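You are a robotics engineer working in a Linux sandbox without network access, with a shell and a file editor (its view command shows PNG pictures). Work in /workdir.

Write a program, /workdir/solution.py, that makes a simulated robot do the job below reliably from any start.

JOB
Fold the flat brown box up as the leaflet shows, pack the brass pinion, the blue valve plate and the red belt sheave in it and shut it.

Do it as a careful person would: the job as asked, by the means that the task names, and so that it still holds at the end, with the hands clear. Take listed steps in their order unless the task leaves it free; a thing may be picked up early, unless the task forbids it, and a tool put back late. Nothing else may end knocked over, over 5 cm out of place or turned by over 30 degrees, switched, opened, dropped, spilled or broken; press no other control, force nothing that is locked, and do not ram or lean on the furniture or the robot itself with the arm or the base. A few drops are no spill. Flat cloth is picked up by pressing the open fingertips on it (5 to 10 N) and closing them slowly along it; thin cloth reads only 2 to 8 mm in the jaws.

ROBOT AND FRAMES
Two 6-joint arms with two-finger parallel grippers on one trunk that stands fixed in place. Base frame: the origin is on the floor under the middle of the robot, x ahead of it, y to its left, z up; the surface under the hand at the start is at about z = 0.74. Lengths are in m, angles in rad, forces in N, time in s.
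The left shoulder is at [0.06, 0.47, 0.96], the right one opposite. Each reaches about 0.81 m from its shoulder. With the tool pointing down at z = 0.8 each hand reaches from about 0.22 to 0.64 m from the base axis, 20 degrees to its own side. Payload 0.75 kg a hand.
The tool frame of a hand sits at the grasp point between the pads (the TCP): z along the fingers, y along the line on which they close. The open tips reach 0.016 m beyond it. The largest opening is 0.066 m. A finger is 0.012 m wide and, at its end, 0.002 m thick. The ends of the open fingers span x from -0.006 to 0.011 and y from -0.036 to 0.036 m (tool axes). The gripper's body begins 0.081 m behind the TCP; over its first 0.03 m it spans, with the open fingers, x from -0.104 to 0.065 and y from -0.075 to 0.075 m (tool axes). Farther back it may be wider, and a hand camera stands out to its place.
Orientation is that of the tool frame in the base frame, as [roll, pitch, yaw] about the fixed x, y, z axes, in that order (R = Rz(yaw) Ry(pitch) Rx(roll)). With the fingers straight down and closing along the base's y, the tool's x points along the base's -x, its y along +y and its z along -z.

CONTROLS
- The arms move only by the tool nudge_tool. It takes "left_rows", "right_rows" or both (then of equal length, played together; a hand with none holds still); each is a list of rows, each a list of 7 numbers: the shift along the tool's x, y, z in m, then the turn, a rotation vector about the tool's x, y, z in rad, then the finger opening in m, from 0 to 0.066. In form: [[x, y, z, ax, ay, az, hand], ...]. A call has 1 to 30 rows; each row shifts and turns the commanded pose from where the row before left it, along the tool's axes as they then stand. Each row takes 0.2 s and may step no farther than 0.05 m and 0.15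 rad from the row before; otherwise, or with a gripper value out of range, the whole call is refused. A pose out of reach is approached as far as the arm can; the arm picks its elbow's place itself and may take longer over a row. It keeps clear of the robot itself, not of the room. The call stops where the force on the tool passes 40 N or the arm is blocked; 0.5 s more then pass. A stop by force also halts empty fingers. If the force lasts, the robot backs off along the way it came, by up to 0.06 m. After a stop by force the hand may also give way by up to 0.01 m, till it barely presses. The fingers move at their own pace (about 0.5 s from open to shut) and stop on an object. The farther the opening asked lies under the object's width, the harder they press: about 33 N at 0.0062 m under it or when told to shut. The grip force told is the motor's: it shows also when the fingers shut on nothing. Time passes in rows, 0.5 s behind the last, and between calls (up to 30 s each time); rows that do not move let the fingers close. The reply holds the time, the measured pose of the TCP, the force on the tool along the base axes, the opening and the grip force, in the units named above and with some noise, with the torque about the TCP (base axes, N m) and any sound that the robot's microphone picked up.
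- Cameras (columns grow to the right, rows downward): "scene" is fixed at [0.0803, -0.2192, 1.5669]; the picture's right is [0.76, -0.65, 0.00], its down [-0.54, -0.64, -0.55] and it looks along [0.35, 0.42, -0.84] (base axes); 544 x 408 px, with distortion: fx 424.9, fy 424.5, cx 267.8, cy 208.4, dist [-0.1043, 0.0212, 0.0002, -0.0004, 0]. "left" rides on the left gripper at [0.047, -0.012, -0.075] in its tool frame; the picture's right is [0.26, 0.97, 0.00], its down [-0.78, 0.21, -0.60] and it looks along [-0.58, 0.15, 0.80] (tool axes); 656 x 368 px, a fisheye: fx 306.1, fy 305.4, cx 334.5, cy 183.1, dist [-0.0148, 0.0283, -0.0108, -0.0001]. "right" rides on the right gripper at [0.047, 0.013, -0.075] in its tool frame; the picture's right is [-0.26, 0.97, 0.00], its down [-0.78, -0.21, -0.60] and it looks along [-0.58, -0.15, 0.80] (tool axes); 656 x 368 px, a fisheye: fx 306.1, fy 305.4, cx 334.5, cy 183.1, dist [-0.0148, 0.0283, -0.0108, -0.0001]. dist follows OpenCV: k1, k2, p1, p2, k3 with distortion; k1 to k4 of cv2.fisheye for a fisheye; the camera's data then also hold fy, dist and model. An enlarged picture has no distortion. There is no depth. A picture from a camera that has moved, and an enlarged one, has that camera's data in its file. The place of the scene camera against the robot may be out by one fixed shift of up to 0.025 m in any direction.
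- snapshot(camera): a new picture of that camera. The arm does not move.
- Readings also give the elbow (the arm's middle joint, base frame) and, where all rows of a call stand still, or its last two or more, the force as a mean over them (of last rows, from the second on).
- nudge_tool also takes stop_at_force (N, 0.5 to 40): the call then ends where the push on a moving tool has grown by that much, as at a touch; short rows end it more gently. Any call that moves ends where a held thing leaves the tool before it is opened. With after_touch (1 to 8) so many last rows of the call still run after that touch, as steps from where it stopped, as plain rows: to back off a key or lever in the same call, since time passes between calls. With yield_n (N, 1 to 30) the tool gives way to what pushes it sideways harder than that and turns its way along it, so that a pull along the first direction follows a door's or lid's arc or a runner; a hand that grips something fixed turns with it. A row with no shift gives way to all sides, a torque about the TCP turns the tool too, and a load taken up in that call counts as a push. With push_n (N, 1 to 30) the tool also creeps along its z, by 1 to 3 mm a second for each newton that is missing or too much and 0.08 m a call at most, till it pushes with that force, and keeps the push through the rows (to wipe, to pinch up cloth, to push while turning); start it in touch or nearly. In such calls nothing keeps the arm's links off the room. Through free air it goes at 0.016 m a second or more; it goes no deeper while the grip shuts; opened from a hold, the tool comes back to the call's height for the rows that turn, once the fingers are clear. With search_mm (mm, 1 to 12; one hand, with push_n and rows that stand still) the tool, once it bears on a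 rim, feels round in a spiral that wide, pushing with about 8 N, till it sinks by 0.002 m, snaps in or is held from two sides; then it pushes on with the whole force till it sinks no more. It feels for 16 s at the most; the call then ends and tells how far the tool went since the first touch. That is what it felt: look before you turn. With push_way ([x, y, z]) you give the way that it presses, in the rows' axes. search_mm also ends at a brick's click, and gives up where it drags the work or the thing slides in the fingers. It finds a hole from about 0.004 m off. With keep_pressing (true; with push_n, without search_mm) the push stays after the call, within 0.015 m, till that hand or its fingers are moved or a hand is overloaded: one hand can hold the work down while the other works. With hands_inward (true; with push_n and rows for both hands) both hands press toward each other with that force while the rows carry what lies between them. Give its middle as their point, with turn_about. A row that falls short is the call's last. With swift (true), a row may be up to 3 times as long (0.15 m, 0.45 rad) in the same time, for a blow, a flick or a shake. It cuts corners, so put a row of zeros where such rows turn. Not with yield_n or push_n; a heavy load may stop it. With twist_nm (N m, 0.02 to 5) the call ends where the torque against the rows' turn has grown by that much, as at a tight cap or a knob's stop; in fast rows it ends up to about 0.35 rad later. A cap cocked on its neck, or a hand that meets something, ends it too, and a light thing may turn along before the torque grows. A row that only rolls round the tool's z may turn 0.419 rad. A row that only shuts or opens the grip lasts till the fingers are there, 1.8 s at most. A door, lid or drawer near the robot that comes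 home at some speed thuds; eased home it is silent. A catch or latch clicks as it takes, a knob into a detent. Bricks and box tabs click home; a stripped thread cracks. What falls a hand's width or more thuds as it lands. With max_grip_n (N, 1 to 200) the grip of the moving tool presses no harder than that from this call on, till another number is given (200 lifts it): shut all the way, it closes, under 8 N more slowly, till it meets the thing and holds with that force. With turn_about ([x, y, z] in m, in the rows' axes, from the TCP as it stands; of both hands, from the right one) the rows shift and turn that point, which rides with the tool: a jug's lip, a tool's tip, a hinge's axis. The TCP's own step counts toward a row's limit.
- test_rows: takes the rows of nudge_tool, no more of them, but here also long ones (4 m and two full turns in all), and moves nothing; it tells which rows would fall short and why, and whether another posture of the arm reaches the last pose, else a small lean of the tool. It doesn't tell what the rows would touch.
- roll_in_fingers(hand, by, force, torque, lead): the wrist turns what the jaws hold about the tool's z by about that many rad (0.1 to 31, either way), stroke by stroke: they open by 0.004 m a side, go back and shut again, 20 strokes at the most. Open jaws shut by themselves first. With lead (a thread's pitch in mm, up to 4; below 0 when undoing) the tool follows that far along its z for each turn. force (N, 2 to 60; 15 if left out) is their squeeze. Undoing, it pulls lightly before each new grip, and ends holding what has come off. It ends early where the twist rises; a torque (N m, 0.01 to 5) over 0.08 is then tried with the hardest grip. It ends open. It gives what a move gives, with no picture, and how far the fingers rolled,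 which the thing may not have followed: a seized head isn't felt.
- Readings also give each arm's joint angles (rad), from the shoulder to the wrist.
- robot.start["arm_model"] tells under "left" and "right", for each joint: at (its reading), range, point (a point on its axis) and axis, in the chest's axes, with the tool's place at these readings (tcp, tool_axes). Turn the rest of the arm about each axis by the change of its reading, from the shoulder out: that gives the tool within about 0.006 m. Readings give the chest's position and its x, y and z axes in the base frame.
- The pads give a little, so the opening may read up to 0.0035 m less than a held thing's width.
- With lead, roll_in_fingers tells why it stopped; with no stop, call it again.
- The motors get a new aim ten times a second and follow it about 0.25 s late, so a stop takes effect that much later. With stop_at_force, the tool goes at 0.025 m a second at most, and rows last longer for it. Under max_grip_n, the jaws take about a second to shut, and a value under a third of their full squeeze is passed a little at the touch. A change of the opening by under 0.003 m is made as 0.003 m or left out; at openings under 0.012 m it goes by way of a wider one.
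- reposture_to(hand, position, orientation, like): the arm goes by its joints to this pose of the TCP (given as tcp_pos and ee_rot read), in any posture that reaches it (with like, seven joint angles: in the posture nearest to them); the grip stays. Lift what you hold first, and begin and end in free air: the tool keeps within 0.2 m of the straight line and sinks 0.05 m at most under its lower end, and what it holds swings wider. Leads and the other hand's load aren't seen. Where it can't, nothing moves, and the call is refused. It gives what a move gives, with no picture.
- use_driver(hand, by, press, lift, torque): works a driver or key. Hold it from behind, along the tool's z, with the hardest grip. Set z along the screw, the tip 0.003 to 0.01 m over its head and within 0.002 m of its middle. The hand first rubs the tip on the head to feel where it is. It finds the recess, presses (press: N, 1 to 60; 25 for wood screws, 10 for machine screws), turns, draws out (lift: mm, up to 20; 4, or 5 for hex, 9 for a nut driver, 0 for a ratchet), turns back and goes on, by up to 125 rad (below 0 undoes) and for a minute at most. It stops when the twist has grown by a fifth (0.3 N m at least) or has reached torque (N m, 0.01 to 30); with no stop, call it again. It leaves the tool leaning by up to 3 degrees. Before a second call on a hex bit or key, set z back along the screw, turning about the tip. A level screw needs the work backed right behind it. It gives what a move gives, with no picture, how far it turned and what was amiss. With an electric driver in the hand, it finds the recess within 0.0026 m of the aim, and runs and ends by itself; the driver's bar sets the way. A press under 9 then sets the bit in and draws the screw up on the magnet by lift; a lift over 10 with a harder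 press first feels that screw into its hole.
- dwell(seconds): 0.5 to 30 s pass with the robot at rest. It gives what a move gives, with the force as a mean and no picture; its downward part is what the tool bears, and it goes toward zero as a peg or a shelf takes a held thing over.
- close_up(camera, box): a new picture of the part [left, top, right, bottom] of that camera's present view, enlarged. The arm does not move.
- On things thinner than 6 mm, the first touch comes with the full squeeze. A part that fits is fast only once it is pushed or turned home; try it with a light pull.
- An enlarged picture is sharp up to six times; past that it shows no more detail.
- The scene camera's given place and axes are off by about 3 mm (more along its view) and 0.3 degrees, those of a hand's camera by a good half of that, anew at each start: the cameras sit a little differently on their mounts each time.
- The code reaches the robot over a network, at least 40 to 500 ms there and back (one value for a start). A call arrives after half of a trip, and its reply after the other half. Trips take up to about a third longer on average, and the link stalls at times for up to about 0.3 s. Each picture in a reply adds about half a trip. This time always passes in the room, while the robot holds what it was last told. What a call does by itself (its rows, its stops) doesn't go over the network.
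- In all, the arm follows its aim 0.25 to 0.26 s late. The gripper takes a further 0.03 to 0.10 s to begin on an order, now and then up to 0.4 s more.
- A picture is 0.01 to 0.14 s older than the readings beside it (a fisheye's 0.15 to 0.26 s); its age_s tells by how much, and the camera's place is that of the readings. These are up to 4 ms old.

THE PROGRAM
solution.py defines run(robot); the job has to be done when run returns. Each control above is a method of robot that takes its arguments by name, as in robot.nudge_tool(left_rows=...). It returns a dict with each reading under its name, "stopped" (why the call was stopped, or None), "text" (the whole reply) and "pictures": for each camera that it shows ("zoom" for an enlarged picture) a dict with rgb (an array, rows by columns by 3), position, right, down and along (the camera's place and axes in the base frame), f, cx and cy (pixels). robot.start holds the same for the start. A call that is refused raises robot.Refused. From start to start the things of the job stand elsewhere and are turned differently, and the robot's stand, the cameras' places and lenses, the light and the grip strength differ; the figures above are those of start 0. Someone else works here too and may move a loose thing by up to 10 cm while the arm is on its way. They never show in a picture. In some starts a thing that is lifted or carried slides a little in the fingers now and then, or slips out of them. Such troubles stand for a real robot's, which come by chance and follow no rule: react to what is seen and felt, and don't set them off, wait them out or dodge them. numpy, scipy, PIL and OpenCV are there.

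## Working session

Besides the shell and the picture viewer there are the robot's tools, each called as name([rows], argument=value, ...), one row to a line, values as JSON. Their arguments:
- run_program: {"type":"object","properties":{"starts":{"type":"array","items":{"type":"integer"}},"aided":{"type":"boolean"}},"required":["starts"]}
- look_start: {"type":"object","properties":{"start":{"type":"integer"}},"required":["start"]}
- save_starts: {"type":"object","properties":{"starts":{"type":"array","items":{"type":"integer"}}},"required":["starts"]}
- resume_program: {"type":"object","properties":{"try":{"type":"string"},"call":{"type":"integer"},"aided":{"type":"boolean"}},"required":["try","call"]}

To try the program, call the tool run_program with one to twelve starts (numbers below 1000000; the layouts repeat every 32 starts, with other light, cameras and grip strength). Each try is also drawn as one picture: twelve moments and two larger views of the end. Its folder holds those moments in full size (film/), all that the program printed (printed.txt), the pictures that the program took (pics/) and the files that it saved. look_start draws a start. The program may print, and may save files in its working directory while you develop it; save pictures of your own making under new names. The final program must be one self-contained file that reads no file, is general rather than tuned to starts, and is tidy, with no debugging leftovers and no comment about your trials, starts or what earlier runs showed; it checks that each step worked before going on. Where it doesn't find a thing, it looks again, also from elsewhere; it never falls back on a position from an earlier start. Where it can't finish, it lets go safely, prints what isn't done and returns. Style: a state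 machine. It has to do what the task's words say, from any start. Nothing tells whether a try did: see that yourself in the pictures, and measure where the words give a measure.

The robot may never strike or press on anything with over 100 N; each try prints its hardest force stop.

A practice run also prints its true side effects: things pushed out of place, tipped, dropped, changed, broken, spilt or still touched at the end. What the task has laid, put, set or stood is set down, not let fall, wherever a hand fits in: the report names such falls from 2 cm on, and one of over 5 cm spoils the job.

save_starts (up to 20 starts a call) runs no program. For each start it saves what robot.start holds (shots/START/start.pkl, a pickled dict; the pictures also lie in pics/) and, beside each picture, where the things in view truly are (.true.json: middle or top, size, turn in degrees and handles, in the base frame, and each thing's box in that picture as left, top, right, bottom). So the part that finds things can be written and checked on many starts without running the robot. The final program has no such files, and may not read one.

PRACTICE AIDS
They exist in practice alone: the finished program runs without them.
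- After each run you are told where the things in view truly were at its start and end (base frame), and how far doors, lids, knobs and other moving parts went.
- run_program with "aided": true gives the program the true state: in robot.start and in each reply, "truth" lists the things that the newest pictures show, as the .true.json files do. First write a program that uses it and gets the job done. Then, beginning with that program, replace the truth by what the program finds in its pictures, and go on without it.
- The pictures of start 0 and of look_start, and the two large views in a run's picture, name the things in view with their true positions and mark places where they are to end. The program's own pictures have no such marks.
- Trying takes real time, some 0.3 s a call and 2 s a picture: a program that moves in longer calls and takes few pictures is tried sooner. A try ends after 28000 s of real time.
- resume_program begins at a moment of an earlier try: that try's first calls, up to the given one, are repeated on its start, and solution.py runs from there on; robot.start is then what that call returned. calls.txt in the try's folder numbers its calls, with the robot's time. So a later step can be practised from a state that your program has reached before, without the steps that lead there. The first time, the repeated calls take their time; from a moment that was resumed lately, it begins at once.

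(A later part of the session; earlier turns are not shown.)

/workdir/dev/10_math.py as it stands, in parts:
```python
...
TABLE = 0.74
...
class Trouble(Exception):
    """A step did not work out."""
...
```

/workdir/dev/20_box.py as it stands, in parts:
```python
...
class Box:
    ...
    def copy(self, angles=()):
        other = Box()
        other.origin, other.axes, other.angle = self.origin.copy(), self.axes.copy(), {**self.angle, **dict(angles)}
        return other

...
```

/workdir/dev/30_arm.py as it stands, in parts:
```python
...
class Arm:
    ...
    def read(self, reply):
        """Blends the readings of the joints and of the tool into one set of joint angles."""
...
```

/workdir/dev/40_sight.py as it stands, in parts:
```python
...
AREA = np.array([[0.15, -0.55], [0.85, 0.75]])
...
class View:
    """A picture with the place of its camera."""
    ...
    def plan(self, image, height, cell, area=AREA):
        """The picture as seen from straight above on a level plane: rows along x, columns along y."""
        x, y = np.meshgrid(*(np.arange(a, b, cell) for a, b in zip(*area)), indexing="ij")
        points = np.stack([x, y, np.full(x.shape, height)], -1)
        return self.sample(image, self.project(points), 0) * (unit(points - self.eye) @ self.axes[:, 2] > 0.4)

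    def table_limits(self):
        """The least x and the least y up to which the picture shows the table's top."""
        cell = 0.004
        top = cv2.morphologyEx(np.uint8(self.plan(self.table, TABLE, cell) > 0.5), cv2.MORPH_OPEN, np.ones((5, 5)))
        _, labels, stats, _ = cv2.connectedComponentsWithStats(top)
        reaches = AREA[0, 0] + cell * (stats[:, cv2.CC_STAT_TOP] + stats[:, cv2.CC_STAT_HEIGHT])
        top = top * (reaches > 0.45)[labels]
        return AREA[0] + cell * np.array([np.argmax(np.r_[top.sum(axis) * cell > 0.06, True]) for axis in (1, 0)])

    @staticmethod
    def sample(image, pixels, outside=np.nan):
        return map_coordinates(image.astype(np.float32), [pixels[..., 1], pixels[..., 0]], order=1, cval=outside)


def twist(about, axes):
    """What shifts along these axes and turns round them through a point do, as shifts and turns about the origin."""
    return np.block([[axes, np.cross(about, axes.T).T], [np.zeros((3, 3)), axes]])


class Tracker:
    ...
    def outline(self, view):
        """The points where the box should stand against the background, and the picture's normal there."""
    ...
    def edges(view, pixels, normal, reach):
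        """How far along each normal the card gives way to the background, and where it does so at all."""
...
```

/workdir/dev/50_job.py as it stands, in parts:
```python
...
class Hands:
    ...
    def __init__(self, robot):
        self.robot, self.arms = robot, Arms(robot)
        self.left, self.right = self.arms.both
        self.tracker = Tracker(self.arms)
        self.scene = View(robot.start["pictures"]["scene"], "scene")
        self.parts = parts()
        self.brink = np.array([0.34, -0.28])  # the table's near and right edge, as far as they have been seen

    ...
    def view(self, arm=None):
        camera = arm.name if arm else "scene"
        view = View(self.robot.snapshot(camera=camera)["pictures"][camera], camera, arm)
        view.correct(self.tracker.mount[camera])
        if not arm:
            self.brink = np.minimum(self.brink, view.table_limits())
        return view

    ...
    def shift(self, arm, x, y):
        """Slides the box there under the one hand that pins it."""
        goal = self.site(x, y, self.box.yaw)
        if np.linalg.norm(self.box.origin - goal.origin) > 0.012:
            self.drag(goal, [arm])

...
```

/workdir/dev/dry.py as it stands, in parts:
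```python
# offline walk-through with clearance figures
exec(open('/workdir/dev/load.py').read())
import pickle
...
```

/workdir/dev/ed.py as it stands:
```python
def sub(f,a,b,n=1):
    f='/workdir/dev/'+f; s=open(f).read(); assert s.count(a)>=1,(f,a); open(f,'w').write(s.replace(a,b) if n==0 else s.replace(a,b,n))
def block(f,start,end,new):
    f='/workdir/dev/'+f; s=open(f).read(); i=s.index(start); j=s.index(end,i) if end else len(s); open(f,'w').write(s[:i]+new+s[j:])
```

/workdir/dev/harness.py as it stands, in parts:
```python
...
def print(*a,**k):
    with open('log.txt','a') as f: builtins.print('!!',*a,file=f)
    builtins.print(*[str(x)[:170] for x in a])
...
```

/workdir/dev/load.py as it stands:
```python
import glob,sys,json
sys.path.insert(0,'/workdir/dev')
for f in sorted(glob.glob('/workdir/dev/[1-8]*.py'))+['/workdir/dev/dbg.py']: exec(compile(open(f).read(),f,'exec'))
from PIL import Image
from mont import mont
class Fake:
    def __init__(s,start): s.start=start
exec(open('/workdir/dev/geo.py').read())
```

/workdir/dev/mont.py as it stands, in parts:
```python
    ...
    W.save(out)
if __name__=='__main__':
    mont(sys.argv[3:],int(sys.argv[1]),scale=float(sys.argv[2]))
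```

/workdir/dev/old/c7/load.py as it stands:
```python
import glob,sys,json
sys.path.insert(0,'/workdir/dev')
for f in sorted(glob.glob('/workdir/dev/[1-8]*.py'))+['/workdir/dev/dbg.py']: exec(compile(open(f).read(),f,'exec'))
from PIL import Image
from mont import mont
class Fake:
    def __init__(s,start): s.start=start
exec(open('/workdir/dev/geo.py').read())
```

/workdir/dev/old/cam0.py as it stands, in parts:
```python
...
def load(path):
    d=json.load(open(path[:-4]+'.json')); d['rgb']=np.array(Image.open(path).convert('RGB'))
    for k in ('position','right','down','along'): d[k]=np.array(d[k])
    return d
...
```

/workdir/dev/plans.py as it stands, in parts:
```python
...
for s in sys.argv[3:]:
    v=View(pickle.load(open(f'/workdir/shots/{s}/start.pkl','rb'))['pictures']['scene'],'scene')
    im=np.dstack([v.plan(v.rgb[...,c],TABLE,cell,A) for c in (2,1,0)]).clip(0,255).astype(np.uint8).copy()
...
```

View /tmp/m.png

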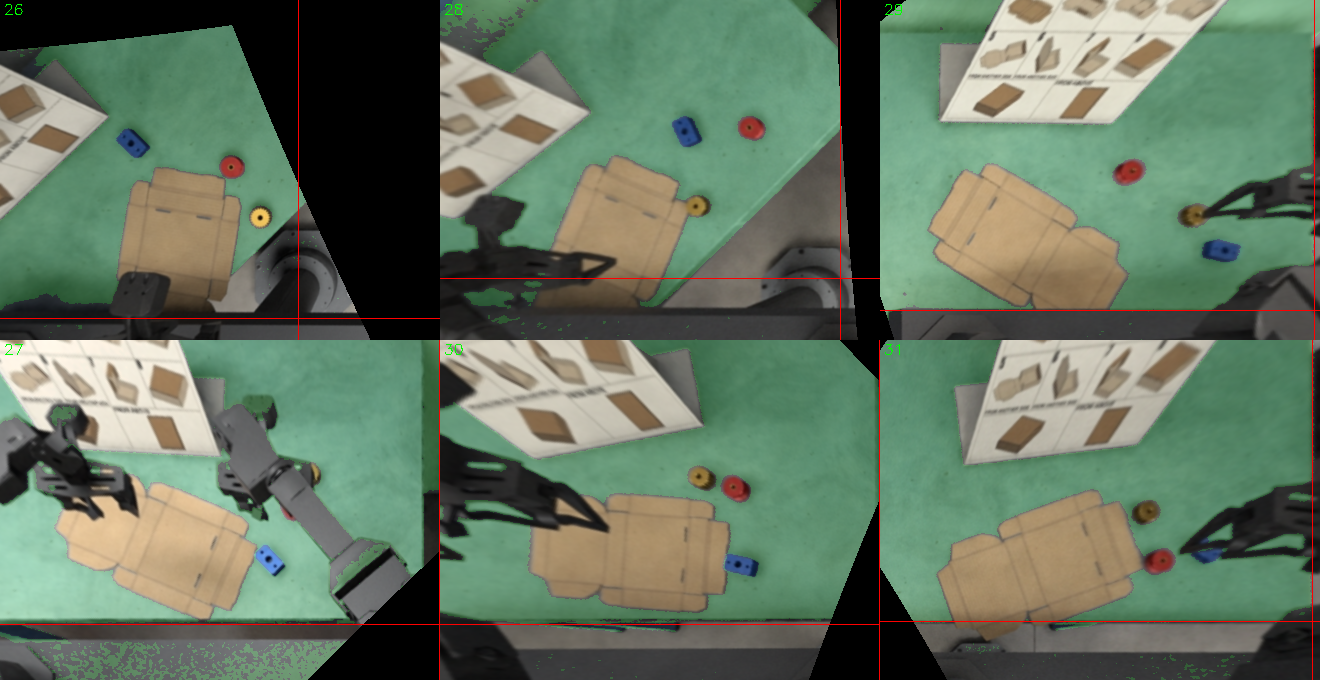

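```bash
cd /workdir; mkdir -p dev/old/c14a; cp dev/[1-8]*.py dev/old/c14a/; cat > /tmp/w.py <<'E'
exec(open('/workdir/dev/load.py').read())
import pickle,os
out=[]
for s in sorted(int(x) for x in os.listdir('shots') if x.isdigit()):
    P=pickle.load(open(f'shots/{s}/start.pkl','rb'))['pictures']
    r=[]
    for c in ('scene','right','left'):
        v=View(P[c],c); w=v.warmth[v.table]
        r.append(f"{v.table.mean():.2f}:{np.percentile(w,25):.2f}/{np.median(w):.2f}/{np.percentile(w,90):.2f}".replace('0.','.').replace('-',''))
    out.append(f'{s} '+' '.join(r))
print('\n'.join(' | '.join(out[i:i+2]) for i in range(0,len(out),2)))
E
python3 /tmp/w.py; ls runs/114_start26/pics | head -40 | tr '\n' ' '; cat dev/dry.py; cat dev/geo.py | head -40
```

```text
0 .37:.18/.15/.05 .36:.16/.14/.08 .28:.18/.15/.10 | 1 .24:.17/.15/.11 .41:.19/.18/.11 .29:.19/.18/.14
2 .27:.17/.15/.11 .41:.16/.14/.09 .26:.15/.14/.10 | 3 .23:.19/.17/.10 .38:.17/.15/.07 .28:.18/.17/.12
4 .34:.17/.15/.06 .36:.21/.19/.10 .30:.17/.15/.13 | 5 .25:.15/.13/.09 .42:.15/.13/.09 .32:.16/.13/.09
6 .24:.20/.17/.05 .43:.20/.18/.11 .31:.17/.15/.11 | 7 .29:.19/.17/.12 .37:.18/.17/.10 .30:.17/.17/.10
8 .28:.19/.18/.10 .43:.19/.18/.13 .25:.17/.15/.11 | 9 .25:.17/.15/.11 .42:.19/.17/.12 .25:.15/.13/.09
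10 .31:.19/.16/.08 .40:.19/.17/.09 .33:.19/.17/.11 | 11 .28:.18/.16/.08 .39:.17/.15/.08 .31:.17/.16/.10
12 .28:.20/.18/.08 .40:.19/.18/.08 .33:.18/.16/.10 | 13 .33:.19/.18/.08 .38:.18/.17/.09 .28:.17/.16/.10
14 .32:.19/.16/.07 .41:.18/.16/.09 .27:.16/.14/.10 | 15 .28:.18/.16/.09 .40:.19/.17/.09 .31:.18/.16/.10
16 .24:.19/.17/.08 .41:.19/.17/.08 .30:.18/.16/.12 | 17 .22:.18/.16/.08 .39:.17/.15/.08 .28:.17/.15/.10
18 .28:.20/.18/.08 .42:.20/.18/.11 .30:.18/.16/.11 | 19 .23:.20/.17/.06 .41:.18/.17/.12 .29:.18/.16/.11
20 .25:.18/.16/.07 .44:.19/.17/.09 .28:.18/.17/.12 | 21 .30:.19/.18/.11 .46:.19/.17/.11 .30:.20/.18/.12
22 .32:.17/.15/.06 .42:.19/.18/.10 .29:.19/.18/.15 | 23 .29:.19/.17/.09 .39:.14/.11/.07 .32:.12/.10/.06
24 .29:.19/.17/.13 .37:.19/.17/.10 .25:.17/.16/.12 | 25 .36:.12/.10/.08 .32:.16/.14/.10 .28:.15/.13/.09
26 .31:.19/.18/.15 .23:.22/.21/.11 .35:.20/.17/.10 | 27 .42:.19/.13/.05 .42:.18/.16/.06 .26:.18/.16/.11
28 .29:.20/.18/.07 .24:.21/.20/.16 .37:.21/.19/.09 | 29 .28:.18/.15/.08 .40:.16/.13/.08 .32:.13/.11/.07
30 .33:.19/.16/.08 .35:.19/.17/.10 .28:.18/.16/.12 | 31 .33:.20/.18/.10 .34:.19/.17/.09 .25:.18/.17/.13
57 .37:.16/.13/.08 .29:.15/.13/.08 .30:.15/.14/.07 | 58 .29:.18/.17/.09 .28:.26/.24/.16 .38:.19/.16/.11
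60 .33:.21/.19/.08 .03:.21/.20/.11 .37:.20/.18/.12 | 61 .28:.17/.16/.10 .45:.18/.16/.09 .32:.17/.15/.10
89 .40:.17/.14/.09 .34:.15/.13/.09 .25:.14/.12/.06 | 90 .31:.17/.15/.12 .27:.22/.21/.14 .39:.18/.17/.13
92 .26:.19/.17/.12 .26:.22/.20/.16 .37:.21/.19/.12 | 93 .28:.17/.15/.05 .45:.17/.15/.09 .34:.17/.15/.13
121 .37:.15/.13/.11 .29:.18/.16/.11 .26:.18/.16/.13 | 153 .39:.20/.17/.14 .40:.20/.19/.15 .27:.19/.17/.13
000_left.json 000_left.png 000_right.json 000_right.png 000_scene.json 000_scene.png 002_zoom.json 002_zoom.png 003_left.json 003_left.png 004_right.json 004_right.png 007_zoom.json 007_zoom.png 008_left.json 008_left.png 009_right.json 009_right.png 012_zoom.json 012_zoom.png 013_left.json 013_left.png 014_right.json 014_right.png 017_zoom.json 017_zoom.png 018_left.json 018_left.png 019_right.json 019_right.png 022_right.json 022_right.png 023_scene.json 023_scene.png 025_right.json 025_right.png 026_scene.json 026_scene.png 031_right.json 031_right.png # offline walk-through with clearance figures
exec(open('/workdir/dev/load.py').read())
import pickle
class Dry(Job):
    verbose=True
    def look(self,*a,**k): self.arms.play(); return [99]*3
def _play(self,**o):
    import inspect
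    who=[f.function for f in inspect.stack()[1:4] if f.function not in ('look','<module>')]
    if not any(a.steps for a in self.both): return
    n=max(len(a.steps) for a in self.both); self.level(); box=self.job.box
    gap=(1e9,0); body={a.name:(1e9,'') for a in self.both}; q3={a.name:9 for a in self.both}; q5=dict(q3); dq=dict.fromkeys(q3,0); xm=dict(q3); xx=dict.fromkeys(q3,0); last=None
    for i,st in enumerate(zip(*[a.steps for a in self.both])):
        if last is not None and all(np.allclose(s.q,l.q) for s,l in zip(st,last)): continue
        C=[]
        for k,(a,s) in enumerate(zip(self.both,st)):
            c=cloud(*a.place(s.q),s.opening); C.append(np.vstack(c)[::3]); P=c[2][::2]
            g={SHORT.get(k,k):v for k,v in panel_gap(box,P[P[:,2]<TABLE+0.26]).items()} if (P[:,2]<TABLE+0.26).any() else {}; g['table']=(P[:,2].min()-TABLE)*1000
            m=min(g,key=g.get); body[a.name]=min(body[a.name],(g[m],f'{m}@{i}'))
            q3[a.name]=min(q3[a.name],s.q[2]); q5[a.name]=min(q5[a.name],abs(s.q[4])); low=C[-1][C[-1][:,2]<0.875]
            if len(low): xm[a.name]=min(xm[a.name],low[:,0].min()); xx[a.name]=max(xx[a.name],low[:,0].max())
            if last is not None: dq[a.name]=max(dq[a.name],np.abs(s.q-last[k].q).max())
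        gap=min(gap,(cKDTree(C[0]).query(C[1])[0].min()*1000,i)); last=st
    print(f"{'/'.join(who[:2]):28s} n={n:3d} gap={gap[0]:.0f}@{gap[1]} "+' | '.join(f"{a.name[0]}: body {body[a.name][0]:.0f} {body[a.name][1]} q3 {q3[a.name]:.2f} q5 {q5[a.name]:.2f} dq {dq[a.name]:.2f} x {xm[a.name]:.2f}..{xx[a.name]:.2f} q456 {np.round(a.steps[-1].q[3:],1)}" for a in self.both))
    for a in self.both: a.done=a.steps[-1]; a.q=a.done.q.copy(); a.opening=a.done.opening; a.steps=[]

Arms.play=_play
def dry(x,y,yaw=0,angles={}):
    job=Dry(Fake(pickle.load(open('/workdir/shots/8/start.pkl','rb')))); job.arms.job=job; job.tracker.box=Box(x,y,np.radians(yaw)).copy(angles); return job
Dry.probe=lambda s,t:None
Dry.note=Dry.found=lambda s,*a:None
# offline clearance model of the gripper (tool frame, mm, origin at the TCP)
from scipy.spatial import cKDTree
def _box(x0,x1,y0,y1,z0,z1,s=5):
    g=[np.linspace(a,b,max(2,int(abs(b-a)/s)+1)) for a,b in ((x0,x1),(y0,y1),(z0,z1))]
    P=np.stack(np.meshgrid(*g,indexing='ij'),-1).reshape(-1,3)
    m=np.zeros(len(P),bool)
    for k in range(3): m|=(P[:,k]==g[k][0])|(P[:,k]==g[k][-1])
    return P[m]
def _finger():
    out=[]
    for z in np.r_[np.arange(16,-20,-2.),np.arange(-20,-80,-4.)]:
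        d=16-z; hw=min(30,5.5+d*24.5/68); y0=min(d*0.087,6); y1=min(1.5+d*0.424,32)
        for x in np.linspace(2.5-hw,2.5+hw,max(4,int(hw))): out+=[(x,y0,z),(x,y1,z)]
        for y in np.linspace(y0,y1,max(2,int((y1-y0)/3))): out+=[(2.5-hw,y,z),(2.5+hw,y,z)]
    return np.array(out)
FINGER=_finger()
GBODY=np.vstack([_box(-32,32,-75,75,-103,-78),_box(38,66,-28,28,-105,-68),_box(-115,-65,-22,22,-125,-80),_box(-70,-30,-12,12,-125,-100),_box(-32,32,-32,32,-200,-103)])
def cloud(tip,axes,opening):
    g=opening*500
    F=[FINGER+(0,g,0),(FINGER+(0,g,0))*(1,-1,1)]
    return [tip+(P/1000-TIP)@axes.T for P in (F[0],F[1],GBODY)]
def panel_gap(box,P,names=None):
    out={}
    for name in names or NAMES:
        axes,shift=box.frame(name); q=(P-shift)@axes*1000
        poly=np.array(PANELS[name][3],float); a=poly; b=np.roll(poly,-1,0); e=b-a
        t=np.clip(((q[:,None,:2]-a)*e).sum(2)/(e*e).sum(1),0,1); d=np.linalg.norm(q[:,None,:2]-a-t[...,None]*e,axis=2).min(1)
        c=((a[:,1]>q[:,1:2])!=(b[:,1]>q[:,1:2]))&(q[:,0:1]<e[:,0]*(q[:,1:2]-a[:,1])/(e[:,1]+1e-12)+a[:,0]); d[c.sum(1)%2==1]=0
        out[name]=np.where(d>0,np.hypot(d,np.maximum(abs(q[:,2])-1.5,0)),abs(q[:,2])-1.5).min()
    return out
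def clear(box,tip,axes,opening,lim=12):
    s=[]
    for tag,P in zip(('f+','f-','body'),cloud(tip,axes,opening)):
        g={SHORT.get(k,k):v for k,v in panel_gap(box,P).items()}; g['table']=(P[:,2].min()-TABLE)*1000
        s+=[f'{tag}:{k}={v:.0f}' for k,v in g.items() if v<lim]
    return ' '.join(s)
def apart(a,b):
    return cKDTree(np.vstack(cloud(*a))).query(np.vstack(cloud(*b)))[0].min()*1000
```

```bash
cd /workdir; python3 - <<'E'
exec(open('dev/ed.py').read())
block('40_sight.py','    def table_limits(self):','    @staticmethod\n    def sample','')
sub('40_sight.py','''def twist(about, axes):''','''class Table:
    """What the pictures have shown of the table's top, which may stand at an angle to the robot."""

    CELL = 0.004
    SHIFTS = np.mgrid[0:0.041:0.005, -0.09:0.091:0.005].reshape(2, -1).T

    def __init__(self):
        self.votes, self.outline, self.bare = 0, None, None

    def add(self, view):
        """A place counts only if what lies below it looks like the table too, which leaves out the top's rim."""
        cool = view.table & (view.warmth < 0.5 * np.percentile(np.r_[view.warmth[view.table], -0.2], 25))
        evidence = 1.0 * cool - ((view.warmth > 0.02) & (view.bright > 45) & ~view.card)
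        votes = np.minimum(*(view.plan(evidence, TABLE - depth, self.CELL) for depth in (0, 0.035)))
        places = AREA[0] + self.CELL * np.moveaxis(np.indices(votes.shape), 0, -1)
        self.votes += votes * (np.linalg.norm(places - view.eye[:2], axis=-1) < 1.7 * (view.eye[2] - TABLE))
        top = cv2.morphologyEx(np.uint8(self.votes > 0.5), cv2.MORPH_OPEN, np.ones((5, 5)))
        _, labels, stats, _ = cv2.connectedComponentsWithStats(top)
        top *= (stats[:, cv2.CC_STAT_AREA] * self.CELL ** 2 > 0.015)[labels]
        if not top.any():
            raise Trouble("the table is not to be seen")
        self.outline = cv2.convexHull(np.float32(places[top > 0]))
        self.bare = cv2.distanceTransform(cv2.morphologyEx(top, cv2.MORPH_CLOSE, np.ones((25, 25))), cv2.DIST_L2, 5)

    def footing(self, point):
        """How far a point keeps from the table's edges."""
        return cv2.pointPolygonTest(self.outline, (point[0], point[1]), True)

    def clearance(self, point):
        """How far the top is bare round a point, small things aside."""
        return self.CELL * self.bare[tuple(np.int32((point[:2] - AREA[0]) / self.CELL + 0.5))]

    def nearest(self, x, y, *needs):
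        """The place nearest to this one that meets the needs: so far to its right, so much footing."""
        def cost(shift):
            short = max(need - self.footing(shift + (x, y - right)) for right, need in needs)
            return 10 * max(short, 0) + np.hypot(2 * shift[0], shift[1])

        return min(self.SHIFTS, key=cost) + (x, y)


def twist(about, axes):''')
E
cat > dev/tabs.py <<'E'
# table map from the start's pictures: python3 dev/tabs.py cols cams starts...
exec(open('/workdir/dev/load.py').read())
import pickle,sys
def show(t,v,tag):
    im=np.dstack([v.plan(v.rgb[...,c],TABLE,t.CELL) for c in (2,1,0)]).clip(0,200).astype(np.uint8).copy()
    im[t.bare>0,1]+=35; im[t.bare*t.CELL>0.05,1]+=20
    cv2.polylines(im,[np.int32((t.outline[:,0]-AREA[0])/t.CELL+0.5)[:,::-1]],True,(0,0,255),1)
    im=im[::-1,::-1].copy(); cv2.putText(im,tag,(3,14),0,0.5,(0,255,255),1); return im
if __name__=='__main__':
    cols=int(sys.argv[1]); ims=[]
    for s in sys.argv[3:]:
        P=pickle.load(open(f'/workdir/shots/{s}/start.pkl','rb'))['pictures']; t=Table(); V=[View(P[c],c) for c in sys.argv[2].split(',')]
        for v in V: t.add(v)
        ims.append(show(t,V[0],s))
    ims+=[ims[0]*0]*(-len(ims)%cols)
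    cv2.imwrite('/tmp/m.png',np.vstack([np.hstack(ims[i:i+cols]) for i in range(0,len(ims),cols)]))
E
python3 dev/tabs.py 5 scene $(seq 0 31) 58 60 61 90 92 93 57 89
```

```text
(no output)
```

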